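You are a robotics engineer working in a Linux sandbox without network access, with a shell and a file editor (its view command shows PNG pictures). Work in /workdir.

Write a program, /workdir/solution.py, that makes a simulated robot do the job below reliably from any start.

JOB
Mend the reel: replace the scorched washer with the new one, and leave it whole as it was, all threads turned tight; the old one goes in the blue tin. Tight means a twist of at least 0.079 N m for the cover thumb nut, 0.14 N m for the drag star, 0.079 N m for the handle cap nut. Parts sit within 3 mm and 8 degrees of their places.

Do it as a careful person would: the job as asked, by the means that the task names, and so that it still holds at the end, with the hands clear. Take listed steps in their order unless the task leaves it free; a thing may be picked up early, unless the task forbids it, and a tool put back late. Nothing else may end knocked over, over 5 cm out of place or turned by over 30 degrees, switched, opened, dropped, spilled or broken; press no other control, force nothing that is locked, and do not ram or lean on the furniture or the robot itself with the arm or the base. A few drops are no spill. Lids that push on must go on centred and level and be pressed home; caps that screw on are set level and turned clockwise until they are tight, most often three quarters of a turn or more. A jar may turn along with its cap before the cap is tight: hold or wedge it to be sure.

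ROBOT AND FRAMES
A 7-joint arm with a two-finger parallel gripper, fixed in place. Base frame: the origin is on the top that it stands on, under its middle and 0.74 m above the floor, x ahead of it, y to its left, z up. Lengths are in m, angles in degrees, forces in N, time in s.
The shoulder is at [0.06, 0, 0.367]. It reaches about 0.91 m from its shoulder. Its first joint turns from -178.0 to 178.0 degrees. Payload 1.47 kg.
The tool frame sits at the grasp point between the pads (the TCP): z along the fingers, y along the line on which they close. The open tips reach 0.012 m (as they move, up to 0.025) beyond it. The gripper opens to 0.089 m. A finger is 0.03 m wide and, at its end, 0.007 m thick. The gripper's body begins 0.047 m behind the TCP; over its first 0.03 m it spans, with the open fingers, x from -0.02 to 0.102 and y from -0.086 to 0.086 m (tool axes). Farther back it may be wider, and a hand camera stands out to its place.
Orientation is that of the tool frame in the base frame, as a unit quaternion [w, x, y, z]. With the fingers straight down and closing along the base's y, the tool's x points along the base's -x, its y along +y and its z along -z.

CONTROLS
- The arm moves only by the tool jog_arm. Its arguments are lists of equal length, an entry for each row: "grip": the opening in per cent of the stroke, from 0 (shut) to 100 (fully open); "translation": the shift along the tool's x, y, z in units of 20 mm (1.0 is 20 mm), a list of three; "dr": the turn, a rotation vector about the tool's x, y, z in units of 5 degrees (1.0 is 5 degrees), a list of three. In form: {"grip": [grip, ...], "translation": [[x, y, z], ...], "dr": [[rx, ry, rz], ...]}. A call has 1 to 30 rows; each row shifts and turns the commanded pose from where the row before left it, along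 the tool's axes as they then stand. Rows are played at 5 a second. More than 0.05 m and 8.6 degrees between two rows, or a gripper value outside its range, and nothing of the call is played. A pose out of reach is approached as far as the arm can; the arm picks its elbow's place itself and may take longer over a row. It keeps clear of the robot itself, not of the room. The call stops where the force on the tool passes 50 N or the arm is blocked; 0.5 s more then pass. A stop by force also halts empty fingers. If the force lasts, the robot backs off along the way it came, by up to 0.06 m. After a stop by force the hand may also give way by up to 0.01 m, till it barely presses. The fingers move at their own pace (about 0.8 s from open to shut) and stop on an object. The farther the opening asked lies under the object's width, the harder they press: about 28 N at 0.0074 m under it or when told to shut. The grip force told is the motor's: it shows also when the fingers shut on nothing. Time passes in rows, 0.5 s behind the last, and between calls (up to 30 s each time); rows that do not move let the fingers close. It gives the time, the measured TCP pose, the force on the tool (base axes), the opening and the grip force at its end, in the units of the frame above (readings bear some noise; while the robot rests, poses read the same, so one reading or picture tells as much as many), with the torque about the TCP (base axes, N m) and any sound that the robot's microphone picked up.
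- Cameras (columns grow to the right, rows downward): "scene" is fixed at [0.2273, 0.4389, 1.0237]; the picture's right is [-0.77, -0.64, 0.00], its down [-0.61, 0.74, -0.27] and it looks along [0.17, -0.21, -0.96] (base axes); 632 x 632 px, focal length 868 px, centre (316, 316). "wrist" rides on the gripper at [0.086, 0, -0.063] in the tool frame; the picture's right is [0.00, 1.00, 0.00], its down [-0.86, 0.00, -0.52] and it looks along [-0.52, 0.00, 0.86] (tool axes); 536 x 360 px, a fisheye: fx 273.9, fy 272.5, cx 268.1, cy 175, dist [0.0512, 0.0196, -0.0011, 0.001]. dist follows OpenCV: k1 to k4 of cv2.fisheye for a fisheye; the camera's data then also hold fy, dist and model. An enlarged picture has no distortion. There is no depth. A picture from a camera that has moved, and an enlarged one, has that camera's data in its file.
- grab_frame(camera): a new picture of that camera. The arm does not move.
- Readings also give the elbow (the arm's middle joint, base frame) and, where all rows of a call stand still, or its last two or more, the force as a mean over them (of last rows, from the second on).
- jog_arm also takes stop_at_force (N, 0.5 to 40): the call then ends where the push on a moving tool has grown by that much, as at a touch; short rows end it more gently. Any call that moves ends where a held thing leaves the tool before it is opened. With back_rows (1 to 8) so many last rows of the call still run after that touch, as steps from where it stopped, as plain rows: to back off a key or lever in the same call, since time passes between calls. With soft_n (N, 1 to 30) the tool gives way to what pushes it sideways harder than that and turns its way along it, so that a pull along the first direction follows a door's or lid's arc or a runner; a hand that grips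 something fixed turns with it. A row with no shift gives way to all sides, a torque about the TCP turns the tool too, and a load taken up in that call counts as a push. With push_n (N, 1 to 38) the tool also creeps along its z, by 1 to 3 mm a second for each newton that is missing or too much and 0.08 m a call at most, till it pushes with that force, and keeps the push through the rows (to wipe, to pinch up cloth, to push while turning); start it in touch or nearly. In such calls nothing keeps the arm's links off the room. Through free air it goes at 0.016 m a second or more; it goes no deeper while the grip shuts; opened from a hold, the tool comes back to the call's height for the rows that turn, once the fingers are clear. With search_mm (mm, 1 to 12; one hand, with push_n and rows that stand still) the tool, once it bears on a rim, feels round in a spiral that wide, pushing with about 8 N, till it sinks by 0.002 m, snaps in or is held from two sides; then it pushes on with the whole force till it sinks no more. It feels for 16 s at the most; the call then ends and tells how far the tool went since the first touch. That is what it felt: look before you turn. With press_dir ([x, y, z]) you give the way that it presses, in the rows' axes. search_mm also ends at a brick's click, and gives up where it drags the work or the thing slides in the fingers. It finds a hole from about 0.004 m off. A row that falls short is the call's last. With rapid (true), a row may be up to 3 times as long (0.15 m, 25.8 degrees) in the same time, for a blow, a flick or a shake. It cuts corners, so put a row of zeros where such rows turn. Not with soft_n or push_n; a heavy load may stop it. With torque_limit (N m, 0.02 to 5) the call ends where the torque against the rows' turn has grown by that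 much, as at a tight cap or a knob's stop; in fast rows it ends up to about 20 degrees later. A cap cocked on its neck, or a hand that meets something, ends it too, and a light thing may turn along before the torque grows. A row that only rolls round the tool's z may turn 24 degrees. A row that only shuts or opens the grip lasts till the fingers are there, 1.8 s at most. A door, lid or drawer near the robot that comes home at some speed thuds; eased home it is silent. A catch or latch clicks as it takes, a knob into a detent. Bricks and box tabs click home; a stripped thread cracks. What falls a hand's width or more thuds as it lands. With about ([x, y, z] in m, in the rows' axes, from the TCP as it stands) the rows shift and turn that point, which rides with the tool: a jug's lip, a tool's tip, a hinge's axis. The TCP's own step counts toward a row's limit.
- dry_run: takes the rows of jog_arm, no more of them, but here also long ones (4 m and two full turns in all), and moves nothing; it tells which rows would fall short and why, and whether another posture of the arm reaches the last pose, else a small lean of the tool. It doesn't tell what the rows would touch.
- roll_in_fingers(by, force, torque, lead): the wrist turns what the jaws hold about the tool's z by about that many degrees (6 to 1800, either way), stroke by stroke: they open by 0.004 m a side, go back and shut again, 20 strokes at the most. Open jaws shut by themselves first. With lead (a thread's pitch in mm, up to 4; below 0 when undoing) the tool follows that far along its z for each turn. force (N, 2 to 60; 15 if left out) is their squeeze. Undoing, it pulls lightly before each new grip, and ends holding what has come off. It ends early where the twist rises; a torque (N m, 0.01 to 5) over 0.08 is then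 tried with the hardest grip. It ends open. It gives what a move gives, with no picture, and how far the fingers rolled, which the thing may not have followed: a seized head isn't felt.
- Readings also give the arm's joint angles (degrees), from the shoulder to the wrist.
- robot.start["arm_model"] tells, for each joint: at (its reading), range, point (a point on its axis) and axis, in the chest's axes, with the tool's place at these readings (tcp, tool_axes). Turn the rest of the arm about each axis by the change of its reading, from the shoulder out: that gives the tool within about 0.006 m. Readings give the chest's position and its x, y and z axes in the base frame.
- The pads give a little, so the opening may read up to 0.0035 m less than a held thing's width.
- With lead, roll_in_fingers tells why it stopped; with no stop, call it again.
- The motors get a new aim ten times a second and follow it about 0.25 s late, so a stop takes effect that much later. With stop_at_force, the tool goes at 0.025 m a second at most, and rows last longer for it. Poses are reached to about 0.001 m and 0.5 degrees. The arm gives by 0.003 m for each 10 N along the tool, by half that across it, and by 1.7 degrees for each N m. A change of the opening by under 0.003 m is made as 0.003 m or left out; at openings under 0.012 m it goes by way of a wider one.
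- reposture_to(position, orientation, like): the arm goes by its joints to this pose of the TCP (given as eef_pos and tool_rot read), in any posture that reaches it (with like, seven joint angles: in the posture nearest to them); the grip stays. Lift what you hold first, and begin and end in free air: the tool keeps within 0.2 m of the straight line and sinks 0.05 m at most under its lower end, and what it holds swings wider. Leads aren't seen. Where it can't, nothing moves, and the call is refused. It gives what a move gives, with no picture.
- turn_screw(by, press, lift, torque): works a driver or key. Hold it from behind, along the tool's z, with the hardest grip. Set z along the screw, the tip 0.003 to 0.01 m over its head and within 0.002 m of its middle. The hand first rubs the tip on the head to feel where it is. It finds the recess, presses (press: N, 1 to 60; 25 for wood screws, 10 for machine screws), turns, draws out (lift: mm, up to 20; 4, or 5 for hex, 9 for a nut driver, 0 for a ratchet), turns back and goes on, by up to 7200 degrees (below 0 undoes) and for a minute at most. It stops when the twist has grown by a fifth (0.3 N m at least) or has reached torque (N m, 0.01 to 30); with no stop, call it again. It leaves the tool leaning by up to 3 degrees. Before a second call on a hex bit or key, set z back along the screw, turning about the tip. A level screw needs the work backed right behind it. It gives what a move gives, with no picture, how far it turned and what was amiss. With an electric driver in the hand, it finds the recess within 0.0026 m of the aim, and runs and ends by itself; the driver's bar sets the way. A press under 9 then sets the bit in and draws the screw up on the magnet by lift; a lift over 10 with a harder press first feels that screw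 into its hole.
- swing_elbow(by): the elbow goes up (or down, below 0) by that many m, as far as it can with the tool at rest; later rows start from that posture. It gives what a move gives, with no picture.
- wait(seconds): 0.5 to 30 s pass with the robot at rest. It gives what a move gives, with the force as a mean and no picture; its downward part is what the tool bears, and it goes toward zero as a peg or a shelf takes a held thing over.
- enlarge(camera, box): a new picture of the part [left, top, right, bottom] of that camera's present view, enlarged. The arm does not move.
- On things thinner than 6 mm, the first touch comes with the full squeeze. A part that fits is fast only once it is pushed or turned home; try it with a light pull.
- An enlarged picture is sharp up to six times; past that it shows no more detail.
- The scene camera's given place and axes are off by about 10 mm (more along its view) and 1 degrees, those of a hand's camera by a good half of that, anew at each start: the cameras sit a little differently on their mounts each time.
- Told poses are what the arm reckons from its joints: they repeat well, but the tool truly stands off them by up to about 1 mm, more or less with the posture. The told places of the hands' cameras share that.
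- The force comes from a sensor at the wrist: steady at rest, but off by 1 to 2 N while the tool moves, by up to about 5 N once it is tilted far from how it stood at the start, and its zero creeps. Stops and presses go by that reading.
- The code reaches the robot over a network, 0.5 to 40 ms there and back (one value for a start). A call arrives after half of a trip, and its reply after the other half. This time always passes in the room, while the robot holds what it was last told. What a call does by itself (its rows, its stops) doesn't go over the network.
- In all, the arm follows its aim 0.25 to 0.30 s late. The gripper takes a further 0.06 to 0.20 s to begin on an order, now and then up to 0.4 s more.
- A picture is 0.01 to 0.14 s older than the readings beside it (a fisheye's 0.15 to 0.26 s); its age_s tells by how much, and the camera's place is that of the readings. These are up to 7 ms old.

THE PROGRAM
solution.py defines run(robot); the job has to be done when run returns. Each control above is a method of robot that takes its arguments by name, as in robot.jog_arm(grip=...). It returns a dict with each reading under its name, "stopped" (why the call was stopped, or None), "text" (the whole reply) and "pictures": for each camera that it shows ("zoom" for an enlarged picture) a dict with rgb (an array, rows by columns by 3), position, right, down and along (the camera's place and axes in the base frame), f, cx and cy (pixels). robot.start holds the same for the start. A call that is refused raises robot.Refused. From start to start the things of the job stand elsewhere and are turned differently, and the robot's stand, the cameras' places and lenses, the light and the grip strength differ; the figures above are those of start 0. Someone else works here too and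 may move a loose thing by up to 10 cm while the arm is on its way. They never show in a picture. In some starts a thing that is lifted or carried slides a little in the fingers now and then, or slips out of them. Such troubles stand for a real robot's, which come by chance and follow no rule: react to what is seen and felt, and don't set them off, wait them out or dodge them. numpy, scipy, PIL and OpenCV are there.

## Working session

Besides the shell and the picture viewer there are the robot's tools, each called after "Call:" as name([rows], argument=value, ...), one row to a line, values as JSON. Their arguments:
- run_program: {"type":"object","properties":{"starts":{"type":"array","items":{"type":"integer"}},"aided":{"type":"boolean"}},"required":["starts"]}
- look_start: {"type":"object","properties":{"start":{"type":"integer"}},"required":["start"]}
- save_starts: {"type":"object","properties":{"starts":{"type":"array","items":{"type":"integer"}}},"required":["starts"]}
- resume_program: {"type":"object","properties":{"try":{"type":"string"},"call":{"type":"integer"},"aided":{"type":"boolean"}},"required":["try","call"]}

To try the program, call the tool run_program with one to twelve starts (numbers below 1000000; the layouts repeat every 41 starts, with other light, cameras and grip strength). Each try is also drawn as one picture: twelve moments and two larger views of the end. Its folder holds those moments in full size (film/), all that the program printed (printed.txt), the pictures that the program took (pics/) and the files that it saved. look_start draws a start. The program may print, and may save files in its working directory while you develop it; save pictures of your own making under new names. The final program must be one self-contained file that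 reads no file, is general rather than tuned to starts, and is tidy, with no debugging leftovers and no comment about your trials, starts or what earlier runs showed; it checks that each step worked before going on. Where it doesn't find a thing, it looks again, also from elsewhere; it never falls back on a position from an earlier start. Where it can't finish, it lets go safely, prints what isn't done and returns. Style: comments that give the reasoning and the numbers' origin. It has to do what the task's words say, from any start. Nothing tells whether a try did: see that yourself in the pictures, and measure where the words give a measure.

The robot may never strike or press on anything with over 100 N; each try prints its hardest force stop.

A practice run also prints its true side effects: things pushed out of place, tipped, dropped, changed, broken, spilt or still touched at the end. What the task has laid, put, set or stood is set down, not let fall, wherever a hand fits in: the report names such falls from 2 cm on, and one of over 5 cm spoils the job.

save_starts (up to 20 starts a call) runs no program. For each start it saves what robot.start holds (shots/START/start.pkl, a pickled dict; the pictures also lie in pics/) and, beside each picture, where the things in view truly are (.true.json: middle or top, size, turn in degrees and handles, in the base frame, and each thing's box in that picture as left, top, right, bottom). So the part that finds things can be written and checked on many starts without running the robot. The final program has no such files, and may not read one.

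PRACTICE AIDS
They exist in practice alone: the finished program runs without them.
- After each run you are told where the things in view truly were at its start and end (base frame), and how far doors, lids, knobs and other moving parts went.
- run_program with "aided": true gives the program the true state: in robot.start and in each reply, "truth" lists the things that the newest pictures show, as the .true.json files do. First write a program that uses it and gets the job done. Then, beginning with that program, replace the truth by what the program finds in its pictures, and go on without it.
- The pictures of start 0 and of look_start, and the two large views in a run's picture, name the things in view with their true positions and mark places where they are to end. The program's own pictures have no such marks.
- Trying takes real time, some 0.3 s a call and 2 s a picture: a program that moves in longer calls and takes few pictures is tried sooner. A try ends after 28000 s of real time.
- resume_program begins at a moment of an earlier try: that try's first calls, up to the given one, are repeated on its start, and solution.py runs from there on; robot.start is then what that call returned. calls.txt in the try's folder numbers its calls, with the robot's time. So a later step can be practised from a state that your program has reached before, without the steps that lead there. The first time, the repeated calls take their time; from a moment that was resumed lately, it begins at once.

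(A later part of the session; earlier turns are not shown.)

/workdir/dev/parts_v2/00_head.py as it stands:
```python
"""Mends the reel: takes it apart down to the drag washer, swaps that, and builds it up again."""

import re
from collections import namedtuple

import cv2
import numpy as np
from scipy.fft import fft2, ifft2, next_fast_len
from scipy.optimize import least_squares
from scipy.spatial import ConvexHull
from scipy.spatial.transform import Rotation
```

Call:
run_program(starts=[0,1,2,3,5,7,8,12,15,34,37,13], aided=true)

```text
start 0: the program ran to its end; ended at 228 s after 109 calls; force stops 0; side effects: none; picture: runs/028_start0/film.png
truly, at the start (base frame, m): new washer middle [0.283, 0.269, 0.033], turned -135.0 degrees; reel side cover middle [0.484, 0.307, 0.103], turned -135.0 degrees; drag sleeve middle [0.465, 0.288, 0.112], turned -135.0 degrees; reel handle middle [0.453, 0.276, 0.159], turned -135.0 degrees; cover thumb nut middle [0.475, 0.348, 0.112], turned -135.0 degrees; cover thumb nut middle [0.525, 0.298, 0.112], turned -135.0 degrees; drag star middle [0.465, 0.288, 0.129], turned -135.0 degrees; handle cap nut middle [0.465, 0.288, 0.151], turned -135.0 degrees; tin top [0.191, 0.177, 0.022], turned -135.0 degrees; blue tin middle [0.191, 0.177, 0.029], turned -135.0 degrees
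truly, at the end (base frame, m): new washer middle [0.283, 0.269, 0.033], turned -135.0 degrees; reel side cover middle [0.484, 0.308, 0.103], turned -136.0 degrees; drag sleeve middle [0.465, 0.289, 0.112], turned -136.0 degrees; reel handle middle [0.452, 0.277, 0.159], turned -135.0 degrees; cover thumb nut middle [0.474, 0.349, 0.112], turned -135.0 degrees; cover thumb nut middle [0.525, 0.297, 0.112], turned -135.0 degrees; drag star middle [0.464, 0.289, 0.129], turned -136.0 degrees; handle cap nut middle [0.464, 0.289, 0.155], turned -143.0 degrees; tin top [0.191, 0.177, 0.022], turned -135.0 degrees; trolling reel frame middle [0.485, 0.306, 0.086], turned -136.0 degrees; reel project board middle [0.456, 0.336, 0.018], turned -135.0 degrees; blue tin middle [0.191, 0.177, 0.029], turned -135.0 degrees; reel leaflet middle [0.641, 0.067, 0.133], turned -146.0 degrees

start 1: the program ran to its end; ended at 456 s after 213 calls; force stops 0; side effects: none; picture: runs/028_start1/film.png
truly, at the start (base frame, m): new washer middle [0.233, -0.247, 0.033], turned 135.0 degrees; reel side cover middle [0.272, -0.449, 0.103], turned 135.0 degrees; reel handle middle [0.241, -0.418, 0.159], turned 135.0 degrees; cover thumb nut middle [0.313, -0.439, 0.112], turned 135.0 degrees; cover thumb nut middle [0.263, -0.49, 0.112], turned 135.0 degrees; drag star middle [0.253, -0.43, 0.129], turned 135.0 degrees; handle cap nut middle [0.253, -0.43, 0.151], turned 135.0 degrees; tin top [0.141, -0.156, 0.022], turned 135.0 degrees; trolling reel frame middle [0.271, -0.45, 0.086], turned 135.0 degrees; reel project board middle [0.301, -0.421, 0.018], turned 135.0 degrees; reel leaflet middle [0.125, -0.649, 0.133], turned 138.0 degrees
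truly, at the end (base frame, m): new washer middle [0.233, -0.247, 0.033], turned 135.0 degrees; reel side cover middle [0.273, -0.449, 0.103], turned 137.0 degrees; drag sleeve middle [0.241, -0.418, 0.118], turned 137.0 degrees; reel handle middle [0.194, -0.314, 0.028], turned -60.0 degrees; cover thumb nut middle [0.314, -0.437, 0.112], turned 137.0 degrees; cover thumb nut middle [0.264, -0.49, 0.112], turned 137.0 degrees; drag star middle [0.224, -0.394, 0.032], turned -28.0 degrees; handle cap nut middle [0.266, -0.386, 0.026], turned -133.0 degrees; scorched washer middle [0.253, -0.43, 0.097], turned 137.0 degrees; tin top [0.142, -0.156, 0.022], turned 135.0 degrees; trolling reel frame middle [0.271, -0.45, 0.086], turned 137.0 degrees; reel project board middle [0.301, -0.421, 0.018], turned 135.0 degrees; blue tin middle [0.142, -0.156, 0.029], turned 135.0 degrees; reel leaflet middle [0.125, -0.649, 0.133], turned 138.0 degrees

start 2: the program ran to its end; ended at 647 s after 292 calls; force stops 0; side effects: none; picture: runs/028_start2/film.png
truly, at the start (base frame, m): new washer middle [0.304, -0.247, 0.033], turned 135.0 degrees; reel side cover middle [0.343, -0.449, 0.103], turned 135.0 degrees; drag sleeve middle [0.324, -0.43, 0.112], turned 135.0 degrees; reel handle middle [0.312, -0.418, 0.159], turned 135.0 degrees; cover thumb nut middle [0.384, -0.439, 0.112], turned 135.0 degrees; cover thumb nut middle [0.333, -0.49, 0.112], turned 135.0 degrees; drag star middle [0.324, -0.43, 0.129], turned 135.0 degrees; handle cap nut middle [0.324, -0.43, 0.151], turned 135.0 degrees; tin top [0.212, -0.155, 0.022], turned 135.0 degrees; trolling reel frame middle [0.342, -0.45, 0.086], turned 135.0 degrees; reel project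 board middle [0.371, -0.421, 0.018], turned 135.0 degrees
truly, at the end (base frame, m): new washer middle [0.304, -0.247, 0.033], turned 135.0 degrees; reel side cover middle [0.343, -0.45, 0.103], turned 139.0 degrees; drag sleeve middle [0.262, -0.382, 0.03], turned 128.0 degrees; reel handle middle [0.398, -0.292, 0.039], turned 136.0 degrees; cover thumb nut middle [0.384, -0.437, 0.112], turned 140.0 degrees; cover thumb nut middle [0.295, -0.465, 0.113], turned 153.0 degrees; drag star middle [0.259, -0.34, 0.023], turned 37.0 degrees; handle cap nut middle [0.321, -0.307, 0.025], turned -136.0 degrees; scorched washer middle [0.323, -0.432, 0.097], turned 140.0 degrees; tin top [0.212, -0.156, 0.022], turned 135.0 degrees; trolling reel frame middle [0.342, -0.451, 0.086], turned 139.0 degrees; reel project board middle [0.372, -0.421, 0.018], turned 135.0 degrees; reel leaflet middle [0.156, -0.668, 0.133], turned 117.0 degrees; blue tin middle [0.212, -0.156, 0.029], turned 135.0 degrees

start 3: the program ran to its end; ended at 230 s after 115 calls; force stops 0; side effects: none; picture: runs/028_start3/film.png
truly, at the start (base frame, m): new washer middle [0.39, 0.04, 0.033], turned 180.0 degrees; reel side cover middle [0.56, -0.075, 0.103], turned 180.0 degrees; drag sleeve middle [0.533, -0.075, 0.112], turned -180.0 degrees; reel handle middle [0.516, -0.075, 0.159], turned 180.0 degrees; cover thumb nut middle [0.582, -0.039, 0.112], turned 180.0 degrees; cover thumb nut middle [0.582, -0.111, 0.112], turned 180.0 degrees; drag star middle [0.533, -0.075, 0.129], turned 180.0 degrees; handle cap nut middle [0.533, -0.075, 0.151], turned 180.0 degrees; tin top [0.26, 0.04, 0.022], turned -180.0 degrees; blue tin middle [0.26, 0.04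, 0.029], turned -180.0 degrees
truly, at the end (base frame, m): new washer middle [0.39, 0.04, 0.033], turned 180.0 degrees; reel side cover middle [0.559, -0.075, 0.103], turned -180.0 degrees; drag sleeve middle [0.533, -0.075, 0.112], turned -180.0 degrees; reel handle middle [0.515, -0.076, 0.159], turned -180.0 degrees; cover thumb nut middle [0.581, -0.039, 0.112], turned -180.0 degrees; cover thumb nut middle [0.582, -0.111, 0.112], turned -180.0 degrees; drag star middle [0.532, -0.076, 0.129], turned -180.0 degrees; handle cap nut middle [0.532, -0.076, 0.155], turned 178.0 degrees; tin top [0.26, 0.04, 0.022], turned -180.0 degrees; trolling reel frame middle [0.559, -0.077, 0.086], turned -180.0 degrees; reel project board middle [0.56, -0.035, 0.018], turned -180.0 degrees; blue tin middle [0.26, 0.04, 0.029], turned -180.0 degrees; reel leaflet middle [0.481, -0.333, 0.133], turned 172.0 degrees

start 5: the program ran to its end; ended at 456 s after 211 calls; force stops 0; side effects: none; picture: runs/028_start5/film.png
truly, at the start (base frame, m): new washer middle [0.283, 0.269, 0.033], turned -135.0 degrees; reel side cover middle [0.484, 0.308, 0.103], turned -135.0 degrees; reel handle middle [0.453, 0.277, 0.159], turned -135.0 degrees; cover thumb nut middle [0.474, 0.349, 0.112], turned -135.0 degrees; cover thumb nut middle [0.525, 0.298, 0.112], turned -135.0 degrees; drag star middle [0.465, 0.288, 0.129], turned -135.0 degrees; handle cap nut middle [0.465, 0.288, 0.151], turned -135.0 degrees; tin top [0.191, 0.177, 0.022], turned -135.0 degrees; trolling reel frame middle [0.486, 0.306, 0.086], turned -135.0 degrees; reel project board middle [0.456, 0.336, 0.018], turned -135.0 degrees; blue tin middle [0.191, 0.177, 0.029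], turned -135.0 degrees; reel leaflet middle [0.753, 0.2, 0.133], turned -128.0 degrees
truly, at the end (base frame, m): new washer middle [0.283, 0.269, 0.033], turned -135.0 degrees; reel side cover middle [0.485, 0.308, 0.103], turned -130.0 degrees; drag sleeve middle [0.467, 0.287, 0.112], turned -158.0 degrees; reel handle middle [0.355, 0.249, 0.039], turned 4.0 degrees; cover thumb nut middle [0.471, 0.348, 0.112], turned -130.0 degrees; cover thumb nut middle [0.526, 0.302, 0.112], turned -130.0 degrees; drag star middle [0.449, 0.228, 0.031], turned -103.0 degrees; handle cap nut middle [0.372, 0.341, 0.026], turned 160.0 degrees; tin top [0.191, 0.177, 0.022], turned -135.0 degrees; trolling reel frame middle [0.486, 0.307, 0.086], turned -130.0 degrees; reel project board middle [0.456, 0.336, 0.018], turned -135.0 degrees; blue tin middle [0.191, 0.177, 0.029], turned -135.0 degrees; reel leaflet middle [0.753, 0.2, 0.133], turned -128.0 degrees

start 7: the program ran to its end; ended at 416 s after 195 calls; force stops 0; side effects: none; picture: runs/028_start7/film.png
truly, at the start (base frame, m): new washer middle [0.269, -0.283, 0.033], turned 135.0 degrees; reel side cover middle [0.308, -0.484, 0.103], turned 135.0 degrees; reel handle middle [0.277, -0.453, 0.159], turned 135.0 degrees; cover thumb nut middle [0.349, -0.474, 0.112], turned 135.0 degrees; cover thumb nut middle [0.298, -0.525, 0.112], turned 135.0 degrees; drag star middle [0.289, -0.465, 0.129], turned 135.0 degrees; handle cap nut middle [0.289, -0.465, 0.151], turned 135.0 degrees; tin top [0.177, -0.191, 0.022], turned 135.0 degrees; trolling reel frame middle [0.306, -0.486, 0.086], turned 135.0 degrees; blue tin middle [0.177, -0.191, 0.029], turned 135.0 degrees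; reel project board middle [0.336, -0.456, 0.018], turned 135.0 degrees
truly, at the end (base frame, m): new washer middle [0.269, -0.283, 0.033], turned 135.0 degrees; reel side cover middle [0.309, -0.484, 0.103], turned 134.0 degrees; drag sleeve middle [0.29, -0.464, 0.112], turned 134.0 degrees; reel handle middle [0.194, -0.371, 0.039], turned 134.0 degrees; cover thumb nut middle [0.35, -0.475, 0.112], turned 134.0 degrees; cover thumb nut middle [0.298, -0.525, 0.112], turned 134.0 degrees; drag star middle [0.29, -0.464, 0.135], turned 135.0 degrees; handle cap nut middle [0.299, -0.405, 0.025], turned 120.0 degrees; tin top [0.177, -0.191, 0.022], turned 135.0 degrees; trolling reel frame middle [0.307, -0.485, 0.086], turned 134.0 degrees; reel project board middle [0.336, -0.456, 0.018], turned 135.0 degrees; blue tin middle [0.177, -0.191, 0.029], turned 135.0 degrees; reel leaflet middle [0.152, -0.715, 0.133], turned 137.0 degrees

start 8: the program ran to its end; ended at 781 s after 364 calls; force stops 0; side effects: none; picture: runs/028_start8/film.png
truly, at the start (base frame, m): new washer middle [0.248, 0.304, 0.033], turned -135.0 degrees; reel side cover middle [0.449, 0.343, 0.103], turned -135.0 degrees; drag sleeve middle [0.43, 0.324, 0.112], turned -135.0 degrees; reel handle middle [0.418, 0.312, 0.159], turned -135.0 degrees; cover thumb nut middle [0.439, 0.384, 0.112], turned -135.0 degrees; cover thumb nut middle [0.49, 0.333, 0.112], turned -135.0 degrees; drag star middle [0.43, 0.324, 0.129], turned -135.0 degrees; handle cap nut middle [0.43, 0.324, 0.151], turned -135.0 degrees; tin top [0.156, 0.212, 0.022], turned -135.0 degrees; trolling reel frame middle [0.45, 0.341, 0.086], turned -135.0 degrees; reel project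 board middle [0.421, 0.371, 0.018], turned -135.0 degrees; blue tin middle [0.156, 0.212, 0.029], turned -135.0 degrees
truly, at the end (base frame, m): new washer middle [0.248, 0.304, 0.033], turned -135.0 degrees; reel side cover middle [0.451, 0.343, 0.103], turned -127.0 degrees; drag sleeve middle [0.357, 0.213, 0.025], turned -169.0 degrees; reel handle middle [0.446, 0.237, 0.028], turned 165.0 degrees; cover thumb nut middle [0.457, 0.388, 0.113], turned 145.0 degrees; cover thumb nut middle [0.377, 0.373, 0.026], turned 109.0 degrees; drag star middle [0.322, 0.382, 0.031], turned 11.0 degrees; handle cap nut middle [0.301, 0.372, 0.025], turned -129.0 degrees; scorched washer middle [0.434, 0.322, 0.097], turned -127.0 degrees; tin top [0.156, 0.212, 0.022], turned -135.0 degrees; trolling reel frame middle [0.452, 0.342, 0.086], turned -127.0 degrees; reel project board middle [0.421, 0.371, 0.018], turned -135.0 degrees; blue tin middle [0.156, 0.212, 0.029], turned -135.0 degrees; reel leaflet middle [0.704, 0.212, 0.133], turned -140.0 degrees

start 12: the program ran to its end; ended at 444 s after 209 calls; force stops 0; side effects: rl frame was pushed out of place; rl sleeve is still touched; rl star is still touched; picture: runs/028_start12/film.png
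truly, at the start (base frame, m): new washer middle [0.248, 0.304, 0.033], turned -135.0 degrees; reel side cover middle [0.449, 0.343, 0.103], turned -135.0 degrees; drag sleeve middle [0.43, 0.324, 0.112], turned -135.0 degrees; reel handle middle [0.418, 0.312, 0.159], turned -135.0 degrees; cover thumb nut middle [0.439, 0.384, 0.112], turned -135.0 degrees; cover thumb nut middle [0.49, 0.333, 0.112], turned -135.0 degrees; drag star middle [0.43, 0.324, 0.129], turned -135.0 degrees; handle cap nut middle [0.43, 0.324, 0.151], turned -135.0 degrees; tin top [0.156, 0.212, 0.022], turned -135.0 degrees; reel leaflet middle [0.639, 0.142, 0.133], turned -130.0 degrees; trolling reel frame middle [0.45, 0.341, 0.086], turned -135.0 degrees
truly, at the end (base frame, m): new washer middle [0.247, 0.306, 0.033], turned -136.0 degrees; reel side cover middle [0.429, 0.345, 0.115], turned -22.0 degrees; drag sleeve middle [0.449, 0.332, 0.131], turned -23.0 degrees; reel handle middle [0.33, 0.226, 0.039], turned -135.0 degrees; cover thumb nut middle [0.398, 0.318, 0.102], turned -22.0 degrees; cover thumb nut middle [0.413, 0.382, 0.133], turned -22.0 degrees; drag star middle [0.437, 0.323, 0.156], turned 158.0 degrees; handle cap nut middle [0.249, 0.282, 0.026], turned -36.0 degrees; trolling reel frame middle [0.436, 0.352, 0.102], turned -22.0 degrees; reel project board middle [0.42, 0.373, 0.018], turned -135.0 degrees; reel leaflet middle [0.639, 0.142, 0.133], turned -130.0 degrees; blue tin middle [0.155, 0.213, 0.029], turned -135.0 degrees
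FAILED Trouble('the drag star slipped out of the fingers')

start 15: the program ran to its end; ended at 934 s after 432 calls; force stops 0; side effects: none; picture: runs/028_start15/film.png
truly, at the start (base frame, m): new washer middle [0.01, 0.39, 0.033], turned -90.0 degrees; reel side cover middle [0.125, 0.56, 0.103], turned -90.0 degrees; drag sleeve middle [0.125, 0.533, 0.112], turned -90.0 degrees; reel handle middle [0.125, 0.516, 0.159], turned -90.0 degrees; cover thumb nut middle [0.089, 0.582, 0.112], turned -90.0 degrees; cover thumb nut middle [0.161, 0.582, 0.112], turned -90.0 degrees; drag star middle [0.125, 0.533, 0.129], turned -90.0 degrees; handle cap nut middle [0.125, 0.533, 0.151], turned -90.0 degrees; tin top [0.01, 0.26, 0.022], turned -90.0 degrees; blue tin middle [0.01, 0.26, 0.029], turned -90.0 degrees; trolling reel frame middle [0.127, 0.56, 0.086], turned -90.0 degrees; reel project board middle [0.085, 0.56, 0.018], turned -90.0 degrees
truly, at the end (base frame, m): main gear middle [0.134, 0.536, 0.089], turned -69.0 degrees; new washer middle [0.01, 0.39, 0.033], turned -90.0 degrees; reel side cover middle [0.135, 0.553, 0.134], turned -79.0 degrees; drag sleeve middle [0.138, 0.467, 0.025], turned -6.0 degrees; reel handle middle [0.184, 0.418, 0.028], turned 110.0 degrees; cover thumb nut middle [0.009, 0.524, 0.025], turned -48.0 degrees; cover thumb nut middle [-0.003, 0.573, 0.025], turned -54.0 degrees; drag star middle [0.096, 0.418, 0.023], turned -124.0 degrees; handle cap nut middle [0.0, 0.476, 0.025], turned -82.0 degrees; scorched washer middle [0.134, 0.536, 0.097], turned -69.0 degrees; tin top [0.01, 0.26, 0.022], turned -90.0 degrees; trolling reel frame middle [0.126, 0.561, 0.086], turned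 -69.0 degrees; reel project board middle [0.085, 0.56, 0.018], turned -90.0 degrees; reel leaflet middle [0.396, 0.477, 0.133], turned -91.0 degrees; blue tin middle [0.01, 0.26, 0.029], turned -90.0 degrees

start 34: the program ran to its end; ended at 422 s after 189 calls; force stops 0; side effects: none; picture: runs/028_start34/film.png
truly, at the start (base frame, m): new washer middle [0.34, 0.04, 0.033], turned 180.0 degrees; reel side cover middle [0.51, -0.075, 0.103], turned 180.0 degrees; drag sleeve middle [0.483, -0.075, 0.112], turned -180.0 degrees; reel handle middle [0.466, -0.075, 0.159], turned 180.0 degrees; cover thumb nut middle [0.532, -0.039, 0.112], turned 180.0 degrees; cover thumb nut middle [0.532, -0.111, 0.112], turned 180.0 degrees; drag star middle [0.483, -0.075, 0.129], turned 180.0 degrees; handle cap nut middle [0.483, -0.075, 0.151], turned 180.0 degrees; tin top [0.21, 0.04, 0.022], turned -180.0 degrees; reel leaflet middle [0.583, -0.34, 0.133], turned -178.0 degrees
truly, at the end (base frame, m): new washer middle [0.34, 0.04, 0.033], turned 180.0 degrees; reel side cover middle [0.509, -0.074, 0.103], turned -176.0 degrees; drag sleeve middle [0.483, -0.076, 0.112], turned -176.0 degrees; reel handle middle [0.45, -0.019, 0.039], turned -126.0 degrees; cover thumb nut middle [0.528, -0.037, 0.112], turned -176.0 degrees; cover thumb nut middle [0.534, -0.109, 0.112], turned -176.0 degrees; drag star middle [0.467, -0.062, 0.131], turned 53.0 degrees; handle cap nut middle [0.428, 0.001, 0.025], turned 169.0 degrees; tin top [0.21, 0.04, 0.022], turned 180.0 degrees; trolling reel frame middle [0.509, -0.076, 0.086], turned -176.0 degrees; reel project board middle [0.51, -0.035, 0.018], turned 180.0 degrees; blue tin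 middle [0.21, 0.04, 0.029], turned 180.0 degrees; reel leaflet middle [0.583, -0.34, 0.133], turned -178.0 degrees

start 37: the program ran to its end; ended at 227 s after 110 calls; force stops 0; side effects: none; picture: runs/028_start37/film.png
truly, at the start (base frame, m): new washer middle [0.34, 0.09, 0.033], turned 180.0 degrees; reel side cover middle [0.51, -0.025, 0.103], turned 180.0 degrees; drag sleeve middle [0.483, -0.025, 0.112], turned -180.0 degrees; reel handle middle [0.466, -0.025, 0.159], turned 180.0 degrees; cover thumb nut middle [0.532, 0.011, 0.112], turned 180.0 degrees; cover thumb nut middle [0.532, -0.061, 0.112], turned 180.0 degrees; drag star middle [0.483, -0.025, 0.129], turned 180.0 degrees; handle cap nut middle [0.483, -0.025, 0.151], turned 180.0 degrees; tin top [0.21, 0.09, 0.022], turned -180.0 degrees; trolling reel frame middle [0.51, -0.027, 0.086], turned 180.0 degrees; blue tin middle [0.21, 0.09, 0.029], turned -180.0 degrees; reel project board middle [0.51, 0.015, 0.018], turned -180.0 degrees
truly, at the end (base frame, m): new washer middle [0.34, 0.09, 0.033], turned 180.0 degrees; reel side cover middle [0.51, -0.025, 0.103], turned 180.0 degrees; drag sleeve middle [0.483, -0.024, 0.112], turned 180.0 degrees; reel handle middle [0.466, -0.025, 0.159], turned -180.0 degrees; cover thumb nut middle [0.532, 0.011, 0.112], turned -180.0 degrees; cover thumb nut middle [0.532, -0.061, 0.112], turned -180.0 degrees; drag star middle [0.483, -0.025, 0.129], turned 180.0 degrees; handle cap nut middle [0.48, 0.014, 0.114], turned 140.0 degrees; tin top [0.21, 0.09, 0.022], turned -180.0 degrees; trolling reel frame middle [0.51, -0.027, 0.086], turned 180.0 degrees; reel project board middle [0.51, 0.015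, 0.018], turned -180.0 degrees; blue tin middle [0.21, 0.09, 0.029], turned -180.0 degrees; reel leaflet middle [0.588, -0.282, 0.133], turned 171.0 degrees

start 13: the program ran to its end; ended at 571 s after 257 calls; force stops 0; side effects: none; picture: runs/028_start13/film.png
truly, at the start (base frame, m): new washer middle [0.269, -0.283, 0.033], turned 135.0 degrees; reel side cover middle [0.308, -0.484, 0.103], turned 135.0 degrees; drag sleeve middle [0.289, -0.465, 0.112], turned 135.0 degrees; reel handle middle [0.277, -0.453, 0.159], turned 135.0 degrees; cover thumb nut middle [0.349, -0.474, 0.112], turned 135.0 degrees; cover thumb nut middle [0.298, -0.525, 0.112], turned 135.0 degrees; drag star middle [0.289, -0.465, 0.129], turned 135.0 degrees; handle cap nut middle [0.289, -0.465, 0.151], turned 135.0 degrees; tin top [0.177, -0.191, 0.022], turned 135.0 degrees; trolling reel frame middle [0.306, -0.486, 0.086], turned 135.0 degrees; reel project board middle [0.336, -0.456, 0.018], turned 135.0 degrees; blue tin middle [0.177, -0.191, 0.029], turned 135.0 degrees
truly, at the end (base frame, m): new washer middle [0.269, -0.282, 0.033], turned 133.0 degrees; reel side cover middle [0.307, -0.484, 0.103], turned 139.0 degrees; drag sleeve middle [0.197, -0.402, 0.03], turned 147.0 degrees; reel handle middle [0.224, -0.362, 0.028], turned 146.0 degrees; cover thumb nut middle [0.347, -0.471, 0.112], turned 139.0 degrees; cover thumb nut middle [0.289, -0.517, 0.113], turned 157.0 degrees; drag star middle [0.304, -0.388, 0.023], turned 90.0 degrees; handle cap nut middle [0.245, -0.295, 0.025], turned 116.0 degrees; scorched washer middle [0.287, -0.466, 0.097], turned 139.0 degrees; tin top [0.177, -0.191, 0.022], turned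 135.0 degrees; trolling reel frame middle [0.306, -0.485, 0.086], turned 139.0 degrees; reel project board middle [0.336, -0.456, 0.018], turned 135.0 degrees; reel leaflet middle [0.069, -0.637, 0.133], turned 122.0 degrees; blue tin middle [0.177, -0.191, 0.029], turned 135.0 degrees
```

```bash
cd /workdir; grep -H "FALL" runs/028_*/log.txt | sed 's/runs.028_//; s/.log.txt:FALL//' | sort -k2,4 | cut -c1-140; tail -22 runs/028_start12/log.txt | cut -c1-200
```

```text
start15 cover k=1/8 at [ 12.   7. 134. -10.] tilt 43 z [0.074, 0.194]
start13 cover thumb nut k=1/6 at [ -9.  38. 113.  17.] tilt 0 z [0.106, 0.119]
start15 cover thumb nut k=0/3 at [-22. -36. 117.  17.] tilt 0 z [0.111, 0.124]
start15 cover thumb nut k=0/6 at [-22.  36. 117.  17.] tilt 0 z [0.111, 0.124]
start2 cover thumb nut k=2/6 at [ 26.  44. 113.  15.] tilt 0 z [0.106, 0.119]
start8 cover thumb nut k=0/3 at [-39. -22. 113. -88.] tilt 180 z [0.106, 0.119]
start8 cover thumb nut k=4/6 at [  19.  -77.   26. -126.] tilt 128 z [0.014, 0.039]
start12 drag star k=0/4 at [  27.    0.  135. -180.] tilt 0 z [0.13, 0.14]
start1 drag star k=1/4 at [  73.   -4.   32. -163.] tilt 27 z [0.013, 0.052]
start2 drag star k=1/4 at [ 137.  -23.   23. -100.] tilt 0 z [0.018, 0.028]
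start34 drag star k=1/4 at [  42.  -14.  131. -127.] tilt 90 z [0.094, 0.168]
start7 drag star k=1/4 at [ 27.   0. 135.   1.] tilt 0 z [0.13, 0.14]
start8 drag star k=1/4 at [  50. -124.   31.  140.] tilt 161 z [0.014, 0.047]
start15 drag star k=2/4 at [137. -50.  23. -43.] tilt 180 z [0.018, 0.028]
start5 drag star k=2/5 at [82. 31. 31. 32.] tilt 162 z [0.014, 0.047]
start13 drag star k=3/4 at [ 69. -66.  23. -45.] tilt 180 z [0.018, 0.028]
start0 handle cap nut k=1/5 at [ 27.  -1. 155.  -8.] tilt 0 z [0.149, 0.162]
start1 handle cap nut k=1/5 at [ 50. -39.  26.  92.] tilt 90 z [0.015, 0.036]
start12 handle cap nut k=1/5 at [187. -98.  27.  74.] tilt 104 z [0.016, 0.037]
start13 handle cap nut k=2/5 at [177. -89.  25. -19.] tilt 0 z [0.018, 0.031]
start15 handle cap nut k=0/5 at [ 28.   0. 155.  -3.] tilt 0 z [0.149, 0.162]
start2 handle cap nut k=2/5 at [117. -84.  25.  89.] tilt 0 z [0.018, 0.031]
start3 handle cap nut k=1/5 at [ 27.   0. 155.  -2.] tilt 0 z [0.149, 0.162]
start34 handle cap nut k=3/5 at [ 82. -76.  25. -11.] tilt 0 z [0.018, 0.031]
start37 handle cap nut k=1/5 at [ 31. -38. 114. -40.] tilt 90 z [0.103, 0.124]
start5 handle cap nut k=1/5 at [  57. -104.   26.  -65.] tilt 131 z [0.014, 0.039]
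start7 handle cap nut k=2/5 at [ 62. -49.  25. -15.] tilt 0 z [0.018, 0.031]
start8 handle cap nut k=0/5 at [ 28.  -0. 155.  -3.] tilt 0 z [0.149, 0.162]
start2 handle k=0/5 at [ 44.  -0. 159.   0.] tilt 0 z [0.138, 0.18]
start13 handle k=1/5 at [143. -28.  28.  10.] tilt 82 z [0.014, 0.043]
start1 handle k=2/5 at [151. -39.  28. 165.] tilt 82 z [0.014, 0.043]
start15 handle k=2/5 at [ 150.   38.   28. -169.] tilt 82 z [0.014, 0.043]
start34 handle k=2/5 at [ 59. -56.  39.  54.] tilt 0 z [0.018, 0.06]
start5 handle k=2/5 at [133. -51.  39. 139.] tilt 0 z [0.018, 0.06]
start8 handle k=2/5 at [ 85.  63.  28. -67.] tilt 82 z [0.014, 0.043]
start12 handle k=4/5 at [169.   2.  39.   0.] tilt 0 z [0.018, 0.06]
start7 handle k=4/5 at [161.   4.  39.  -0.] tilt 0 z [0.018, 0.06]
start1 sleeve k=1/5 at [ 45.   0. 118.   0.] tilt 0 z [0.106, 0.13]
start5 sleeve k=1/5 at [ 29.  -0. 112. -28.] tilt 0 z [0.1, 0.124]
start13 sleeve k=2/5 at [136.  10.  30.   7.] tilt 0 z [0.018, 0.042]
start8 sleeve k=2/5 at [160.   2.  25. -43.] tilt 90 z [0.016, 0.033]
start15 sleeve k=3/5 at [95. -3. 25. 74.] tilt 90 z [0.016, 0.033]
start2 sleeve k=3/5 at [106.   4.  30. -10.] tilt 0 z [0.018, 0.042]
  !! DROP drag star at [  0.027  -0.      0.133 120.291] c=209 t=444 p=(27.2,0.7) tip=135.1 e=(0.7,0.4,-1.8) yaw=120.1 w=39.2 F=(0.6,2.5,-3.5) Tz=-0.06 
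[saved drop209 at call 209]
Traceback (most recent call last):
  File "solution.py", line 1316, in run
    try: f(robot)
         ~^^^^^^^
  File "solution.py", line 1403, in run
    part.pose=None; job.mounted.append(part); job.take_off(part); job.lay_down()
                                              ~~~~~~~~~~~~^^^^^^
  File "solution.py", line 1118, in take_off
    self.unscrew(part, pose)
    ~~~~~~~~~~~~^^^^^^^^^^^^
  File "solution.py", line 1046, in unscrew
    if part.rise > THREAD - 0.6 * PITCH and self.comes_free(slack[2]):
                                            ~~~~~~~~~~~~~~~^^^^^^^^^^
  File "solution.py", line 1024, in comes_free
    self.must(arm.follow([(start + [0, 0, rise], arm.yaw, arm.opening)] * 3))
    ~~~~~~~~~^^^^^^^^^^^^^^^^^^^^^^^^^^^^^^^^^^^^^^^^^^^^^^^^^^^^^^^^^^^^^^^^
  File "solution.py", line 575, in must
    raise Trouble(f"the {part.name} slipped out of the fingers")
<run_path>.Trouble: the drag star slipped out of the fingers
```

```bash
cd /workdir && wc -l dev/parts/*.py && cat dev/parts/00_head.py dev/parts/10_arm.py dev/parts/20_see.py
```

```text
   14 dev/parts/00_head.py
  158 dev/parts/10_arm.py
  214 dev/parts/20_see.py
  123 dev/parts/30_shapes.py
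  239 dev/parts/40_job.py
  112 dev/parts/50_find.py
  423 dev/parts/60_hold.py
   14 dev/parts/70_run.py
 1297 total
"""Mends the reel: takes it apart down to the drag washer, swaps that, and builds it up again."""

import re
import time
from collections import namedtuple

import cv2
import numpy as np
from scipy.fft import fft2, ifft2, next_fast_len
from scipy.optimize import least_squares
from scipy.spatial import ConvexHull
from scipy.spatial.transform import Rotation


# ----------------------------------------------------------------------------------------------
# Moving the arm
# ----------------------------------------------------------------------------------------------

def about_z(deg):
    c, s = np.cos(np.radians(deg)), np.sin(np.radians(deg))
    return np.array([[c, -s, 0], [s, c, 0], [0, 0, 1.0]])


def fingers_down(yaw, pitch=0.0):
    """Tool axes with the fingers down and the tool's x, the camera's side, at yaw; pitch lifts that side."""
    return Rotation.from_euler("ZYX", [yaw, -pitch, 180], degrees=True).as_matrix()


# With the fingers straight down the arm reaches from NEAR to FAR, measured from its first joint.
# Any nearer, the elbow is folded to its stop and the wrist meets the shoulder.
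PIVOT, NEAR, FAR = np.array([0.06, 0]), 0.275, 0.69


def radius_of(pos):
    return np.linalg.norm(np.asarray(pos)[..., :2] - PIVOT, axis=-1)


def yaw_of(rot):
    return np.degrees(np.arctan2(rot[1, 0], rot[0, 0]))


def wrap(deg, period=360):
    return (deg + period / 2) % period - period / 2


def tip_reach(width):
    """How far the finger tips stand beyond the TCP: they swing on arcs as the jaws close."""
    return float(np.interp(width, [0, .018, .036, .0527, .0887], [.0245, .0256, .025, .0228, .0125]))


Row = namedtuple("Row", "shift turn opening pos rot yaw")


class Arm:
    """jog_arm takes steps only, so this keeps book of the commanded pose and steers it to goals."""

    STROKE = 0.0888      # opening at grip 100
    GRAIN = 0.005        # rows are played to this many units (0.1 mm, 0.025 degrees)

    def __init__(self, robot):
        self.robot = robot
        self.now = robot.start
        self.pos, self.rot = self.measured()
        self.yaw = yaw_of(self.rot)      # counted on past 180 degrees, as the wrist has end stops
        self.opening = self.now["width"]
        self.near, self.pitch = NEAR, 0.0

    def axes(self, pos, yaw):
        """Close to the robot the hand leans, so that the wrist, 0.25 m behind the TCP, stays out."""
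        x, y = (pos[:2] - PIVOT) / radius_of(pos)
        lean = max(0.0, self.near - radius_of(pos)) / 0.25
        return Rotation.from_rotvec([-y * lean, x * lean, 0]).as_matrix() @ fingers_down(yaw, self.pitch)

    def measured(self):
        w, x, y, z = self.now["tool_rot"]
        return np.array(self.now["eef_pos"], float), Rotation.from_quat([x, y, z, w]).as_matrix()

    @property
    def width(self):
        return self.now["width"]

    @property
    def force(self):
        return np.array(self.now["ft_force"], float)

    @property
    def twist(self):
        return self.now["wrist_torque"][2]

    def call(self, name, **args):
        reply = getattr(self.robot, name)(**args)
        if "eef_pos" in reply:
            self.now = reply
        return reply

    def _rows(self, goals, step):
        """Rows through the goals (position, yaw, opening), and the pose that each row leaves.

        Each row is rounded as the robot will play it and the next makes up for that, so that
        many small rows don't drift."""
        pos, rot, yaw, rows = self.pos, self.rot, self.yaw, []
        for goal, goal_yaw, opening in goals:
            way, angle = np.linalg.norm(goal - pos), abs(goal_yaw - yaw)
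            tilt = np.degrees(np.arccos(min(1.0, rot[:, 2] @ self.axes(goal, goal_yaw)[:, 2])))
            # A row that only rolls may turn 24 degrees, any other 8.6: here 6 in yaw and 6 in tilt.
            rolls = np.hypot(*rot[:2, 2]) < 4e-4 and tilt < 0.05 and way < 0.0018 * np.ceil(angle / 23.5)
            count = int(np.ceil(max(1, way / step - 1e-6, angle / (23.5 if rolls else 6), tilt / 5)))
            for aim, yaw in zip(np.linspace(pos, goal, count + 1)[1:], np.linspace(yaw, goal_yaw, count + 1)[1:]):
                shift = rot.T @ (aim - pos) / 0.02
                turn = np.degrees(Rotation.from_matrix(rot.T @ self.axes(aim, yaw)).as_rotvec()) / 5
                turn = turn * [0, 0, 1] if rolls else turn / max(1, np.linalg.norm(turn) / 1.7)
                shift, turn = (np.round(v / self.GRAIN) * self.GRAIN for v in (shift, turn))
                pos = pos + rot @ shift * 0.02
                rot = rot @ Rotation.from_rotvec(np.radians(turn * 5)).as_matrix()
                rows.append(Row(shift, turn, opening, pos, rot, yaw))
        return rows

    def follow(self, goals, step=0.03, **options):
        """Plays the rows; returns why the robot stopped short, or None."""
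        rows = self._rows(goals, step)
        for first in range(0, len(rows), 30):
            part = rows[first:first + 30]
            reply = self.call("jog_arm", grip=[min(100.0, 100 * row.opening / self.STROKE) for row in part],
                              translation=[row.shift.tolist() for row in part],
                              dr=[row.turn.tolist() for row in part], **options)
            if reply["stopped"]:
                self._after_stop(part, reply["stopped"])
                return reply["stopped"]
            self.opening, self.pos, self.rot, self.yaw = part[-1][2:]
            if np.linalg.norm(self.measured()[0] - self.pos) > 0.008:
                self._after_stop(part, "")
                return "the pose is out of reach"
        return None

    def _after_stop(self, rows, why):
        """After a stop that was asked for the command stays on its line, else it is the true pose."""
        pos, rot = self.measured()
        number = re.search(r"row (\d+)", why)
        index = min(int(number.group(1)), len(rows)) - 1 if number else len(rows) - 1
        row, start = rows[index], rows[index - 1].pos if index else self.pos
        self.opening, self.yaw = row.opening, row.yaw + wrap(yaw_of(rot) - row.yaw)
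        if "row's line" not in why:
            self.pos, self.rot = pos, rot
            return
        line = row.pos - start
        self.pos = start + line * ((pos - start) @ line) / (line @ line) if line @ line > 1e-7 else start
        if np.abs(row.turn).max() < 0.02:
            self.yaw = row.yaw
        self.rot = about_z(self.yaw - row.yaw) @ row.rot

    def move(self, pos=None, yaw=None, opening=None, dz=0.0, step=0.03, **options):
        pos = (self.pos if pos is None else np.array(pos, float)) + [0, 0, dz]
        goal = (pos, self.yaw if yaw is None else yaw, self.opening if opening is None else opening)
        return self.follow([goal], step, **options)

    def reaches(self, pos, yaw):
        """Asks whether the hand can come down to that pose, with 5 mm to spare."""
        rot = self.axes(pos, yaw)
        across, down = self.rot.T @ (np.r_[pos[:2], 0.2] - self.pos), rot.T @ [0, 0, pos[2] - 0.205]
        turn = np.degrees(Rotation.from_matrix(self.rot.T @ rot).as_rotvec())
        reply = self.robot.dry_run(grip=[60, 60], translation=[(across / 0.02).tolist(), (down / 0.02).tolist()],
                                   dr=[(turn / 5).tolist(), [0, 0, 0]])
        return not reply.get("would fall short")

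    def reposture(self, pos, yaw):
        """Goes by the joints, into the plain posture: elbow up, wrist in the middle of its range."""
        x, y, z, w = Rotation.from_matrix(fingers_down(yaw)).as_quat()
        reply = self.call("reposture_to", position=[float(v) for v in pos], orientation=[w, x, y, z],
                          like=[float(yaw), 0, 0, 110, 0, 70, 0])
        self.pos, self.rot = self.measured() if reply["stopped"] else (np.array(pos, float), fingers_down(yaw))
        self.yaw = yaw + wrap(yaw_of(self.rot) - yaw)
        return reply["stopped"]
# ----------------------------------------------------------------------------------------------
# Seeing: known shapes are matched to the edges in a picture
# ----------------------------------------------------------------------------------------------

class View:
    """A picture and its camera. mount is the camera's error: shift and turn in its own axes."""

    def __init__(self, picture, mount=np.zeros(6)):
        self.picture = picture
        self.told = np.array([picture["right"], picture["down"], picture["along"]], float)
        self.focal = np.array([picture["f"], picture.get("fy", picture["f"])], float)
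        self.centre = np.array([picture["cx"], picture["cy"]], float) - 0.5
        self.bend = picture["dist"] if picture.get("model") == "fisheye" else None
        rgb = np.asarray(picture["rgb"], np.float32)
        self.size = np.array(rgb.shape[1::-1])
        # The logarithm makes an edge count the same in light and shade; the 25 keeps grain down.
        self.image = cv2.GaussianBlur(np.log(rgb + 25), (0, 0), 0.8)
        self.open = np.ones(rgb.shape[:2], np.uint8)
        self.remount(mount)

    def remount(self, mount):
        self.eye = np.array(self.picture["position"], float) + self.told.T @ mount[:3]
        self.axes = Rotation.from_rotvec(mount[3:]).as_matrix().T @ self.told

    def pixels(self, points):
        local = (points - self.eye) @ self.axes.T
        side, depth = local[..., :2], local[..., 2:]
        if self.bend is None:
            flat = side / np.maximum(depth, 1e-6)
        else:
            off = np.maximum(np.linalg.norm(side, axis=-1, keepdims=True), 1e-9)
            angle = np.arctan2(off, depth)
            flat = side / off * angle * np.polyval([*self.bend[::-1], 1], angle ** 2)
        return flat * self.focal + self.centre

    def shows(self, points, margin=3):
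        pixels = self.pixels(points)
        column, row = np.moveaxis(np.clip(pixels, 0, self.size - 1).astype(int), -1, 0)
        return ((pixels > margin) & (pixels < self.size - 1 - margin)).all(-1) & (self.open[row, column] > 0)

    def ignore(self, blocks):
        """Leaves out what these known things cover, so that they aren't taken for something else."""
        for corners in blocks:
            if ((corners - self.eye) @ self.axes[2]).min() > 0.01:
                hull = cv2.convexHull(np.clip(self.pixels(corners), -3000, 3000).astype(np.int32))
                cv2.fillConvexPoly(self.open, hull, 0)

    def grain(self, point):
        """The size of a pixel at that place."""
        return np.linalg.norm(point - self.eye) / self.focal[0]

    def sample(self, points, blur=0.0):
        image = cv2.GaussianBlur(self.image, (0, 0), blur) if blur > 0.5 else self.image
        pixels = np.clip(self.pixels(points), -9, 9999).astype(np.float32)
        return cv2.remap(image, pixels[..., 0], pixels[..., 1], cv2.INTER_LINEAR,
                         borderMode=cv2.BORDER_REPLICATE)


def disc(radius, x=0.0, y=0.0):
    angle = np.linspace(0, 2 * np.pi, 96, endpoint=False)
    return np.c_[x + radius * np.cos(angle), y + radius * np.sin(angle)]


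class Shape:
    """Level edges to look for, and upright convex blocks that may hide them; given in mm."""

    def __init__(self):
        self.points, self.tangents, self.blocks = np.zeros((0, 3)), np.zeros((0, 3)), []

    def edge(self, outline, z, count=48, closed=True):
        line = np.array([*outline, outline[0]] if closed else outline, float) / 1000
        way = np.r_[0, np.cumsum(np.linalg.norm(np.diff(line, axis=0), axis=1))]
        marks = (np.arange(count) + 0.5) * way[-1] / count
        here, ahead = (np.c_[np.interp(m, way, line[:, 0]), np.interp(m, way, line[:, 1]),
                             np.full(count, z / 1000)] for m in (marks, marks + 1e-6))
        self.points = np.r_[self.points, here]
        self.tangents = np.r_[self.tangents, unit(ahead - here)]
        return self

    def block(self, outline, low, high):
        corners = np.array(outline, float)[::4 if len(outline) > 50 else 1] / 1000
        self.blocks.append(np.r_[np.c_[corners, np.full(len(corners), low / 1000)],
                                 np.c_[corners, np.full(len(corners), high / 1000)]])
        return self

    def __add__(self, other):
        both = Shape()
        both.points, both.tangents = np.r_[self.points, other.points], np.r_[self.tangents, other.tangents]
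        both.blocks = self.blocks + other.blocks
        return both

    def at(self, pose):
        """The shape put at pose: x, y, z in m, then yaw and perhaps pitch and roll in degrees."""
        put, rot = Shape(), attitude(pose)
        put.points, put.tangents = self.points @ rot.T + pose[:3], self.tangents @ rot.T
        put.blocks = [corners @ rot.T + pose[:3] for corners in self.blocks]
        return put

    def seen(self, view, others=()):
        """Which edge points lie in the picture with no block between them and the camera."""
        free = view.shows(self.points)
        sight = view.eye - self.points
        for corners in [*self.blocks, *others]:
            faces = ConvexHull(corners).equations
            # Blocks count as 0.2 mm smaller all round, so that they don't hide their own edges.
            outside = self.points @ faces[:, :3].T + faces[:, 3] + 0.0002
            nearing = sight @ faces[:, :3].T
            crossing = -outside / np.where(np.abs(nearing) < 1e-12, 1e-12, nearing)
            enters = np.where(nearing < 0, crossing, 0).max(1)
            leaves = np.where(nearing >= 0, crossing, 1).min(1)
            free &= enters >= leaves
        return free


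def attitude(pose):
    return Rotation.from_euler("ZYX", np.r_[pose[3:], 0, 0][:3], degrees=True).as_matrix()


def unit(vectors):
    return vectors / np.linalg.norm(vectors, axis=-1, keepdims=True)


def edge_directions(view, middle, z, half, cell):
    """The picture laid flat at height z, as edge strength (0 to 1) times exp(2i * direction)."""
    steps = np.arange(-half, half + 1) * cell
    ground = np.stack([*np.meshgrid(middle[0] + steps, middle[1] + steps), np.full((len(steps),) * 2, z)], -1)
    flat = view.sample(ground, blur=0.5 * cell / view.grain(np.r_[middle[:2], z]))
    flat = cv2.GaussianBlur(flat, (0, 0), 0.7)
    dx, dy = cv2.Sobel(flat, cv2.CV_32F, 1, 0) / 8, cv2.Sobel(flat, cv2.CV_32F, 0, 1) / 8
    xx, yy, xy = (dx * dx).sum(2), (dy * dy).sum(2), (dx * dy).sum(2)
    # A step of about 8 % in brightness counts as half an edge; wood grain stays well below that.
    return (xx - yy + 2j * xy) / (xx + yy + 0.04 ** 2) * view.shows(ground)


def search(view, shape, pose, reach, cell, turns=(0,), others=(), keep=1):
    """Tries the shape all over the square of that reach round pose, at each of the turns.

    Returns the best places as (score, pose); 1 would be a strong edge along every line. The
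    picture is laid flat at each of the shape's heights, so perspective doesn't blur the match."""
    shifts = int(np.ceil(reach / cell))
    half = shifts + int(np.linalg.norm(shape.points[:, :2], axis=1).max() / cell) + 2
    size = next_fast_len(2 * half + 1)
    heights = np.unique(shape.points[:, 2].round(4))
    spectra = [fft2(edge_directions(view, pose, pose[2] + z, half, cell), (size, size)) for z in heights]
    window = np.arange(half - shifts, half + shifts + 1)
    best = np.full((len(window),) * 2, -1.0)
    best_turn = np.zeros_like(best)
    for turn in turns:
        put = shape.at(pose + [0, 0, 0, turn])
        seen = put.seen(view, others) | ~view.shows(put.points)
        cells = np.round((put.points[:, :2] - pose[:2]) / cell).astype(int) % size
        normals = -(put.tangents[:, 0] + 1j * put.tangents[:, 1]) ** 2
        total = np.zeros((size, size), np.complex64)
        for z, spectrum in zip(heights, spectra):
            chosen = seen & (shape.points[:, 2].round(4) == z)
            stencil = np.zeros((size, size), np.complex64)
            np.add.at(stencil, (cells[chosen, 1], cells[chosen, 0]), normals[chosen])
            total += spectrum * np.conj(fft2(stencil))
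        score = ifft2(total).real[np.ix_(window, window)] / max(seen.sum(), 1)
        best_turn[score > best] = turn
        best = np.maximum(best, score)
    found, apart = [], max(3, (half - shifts) // 2)
    for _ in range(keep):
        row, column = np.unravel_index(np.argmax(best), best.shape)
        shift = [(column - shifts) * cell, (row - shifts) * cell, 0, best_turn[row, column]]
        found.append((float(best[row, column]), pose + shift))
        best[max(0, row - apart):row + apart + 1, max(0, column - apart):column + apart + 1] = -1
    return found


def trace(view, put, width, others=()):
    """Looks across each visible edge point, width to either side, for the sharpest step.

    Returns the points' numbers, the way across, where the step lies, and how clear it is (0 to 1)."""
    index = np.flatnonzero(put.seen(view, others))
    points = put.points[index]
    across = unit(np.cross(points - view.eye, put.tangents[index]))
    if not len(index):
        return index, across, points, np.zeros(0)
    spacing = 0.5 * view.grain(points.mean(0))
    count = int(np.ceil(width / spacing)) + 2
    offsets = np.arange(-count, count + 1) * spacing
    colours = view.sample(points[:, None] + offsets[None, :, None] * across[:, None])
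    slope = np.linalg.norm(colours[:, 2:] - colours[:, :-2], axis=2)
    peaks = (slope[:, 1:-1] >= slope[:, :-2]) & (slope[:, 1:-1] >= slope[:, 2:])
    # Of several steps, a near one is preferred unless the far one is much stronger.
    rank = peaks * np.sqrt(slope[:, 1:-1]) * np.exp(-0.7 * (offsets[2:-2] / width) ** 2)
    rows, top = np.arange(len(index)), np.argmax(rank, 1) + 1
    before, peak, after = (slope[rows, top + k] for k in (-1, 0, 1))
    fine = np.clip(0.5 * (before - after) / np.minimum(before - 2 * peak + after, -1e-9), -1, 1)
    found = points + (offsets[top + 1] + fine * spacing)[:, None] * across
    return index, across, found, peaks.any(1) * peak ** 2 / (peak ** 2 + 0.03 ** 2)


def refine(views, shape, pose, free=(0, 1, 3), width=0.001, others=()):
    """Pulls the shape onto the edges. Returns its pose and the share of its lines that fit."""
    pose, free = np.array(pose, float), list(free)
    finest = max(0.00025, 1.2 * views[0].grain(shape.at(pose).points.mean(0)))
    for span in (width, width, 0.6 * width, finest, finest):
        span, put = max(span, finest), shape.at(pose)
        traces = [trace(view, put, span, others) for view in views]
        index, across, found, clear = (np.concatenate(part) for part in zip(*traces))
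        if len(index) < 8:
            return pose, 0.0
        miss = ((found - put.points[index]) * across).sum(1)
        lever = put.points[index] - pose[:3]
        axes = np.c_[[0, 0, 1], about_z(pose[3])[:, 1], attitude(pose)[:, 0]]
        effect = np.c_[across, np.radians(np.cross(lever, across) @ axes)][:, free]
        change = np.zeros(len(free))
        for _ in range(6):
            weight = clear / (1 + ((miss - effect @ change) / (0.35 * span)) ** 2) ** 2
            change = np.linalg.lstsq(effect * np.sqrt(weight)[:, None], miss * np.sqrt(weight), rcond=1e-5)[0]
        pose[free] += change
    return pose, float(np.mean(clear * (np.abs(miss - effect @ change) < 0.7 * finest)))
```

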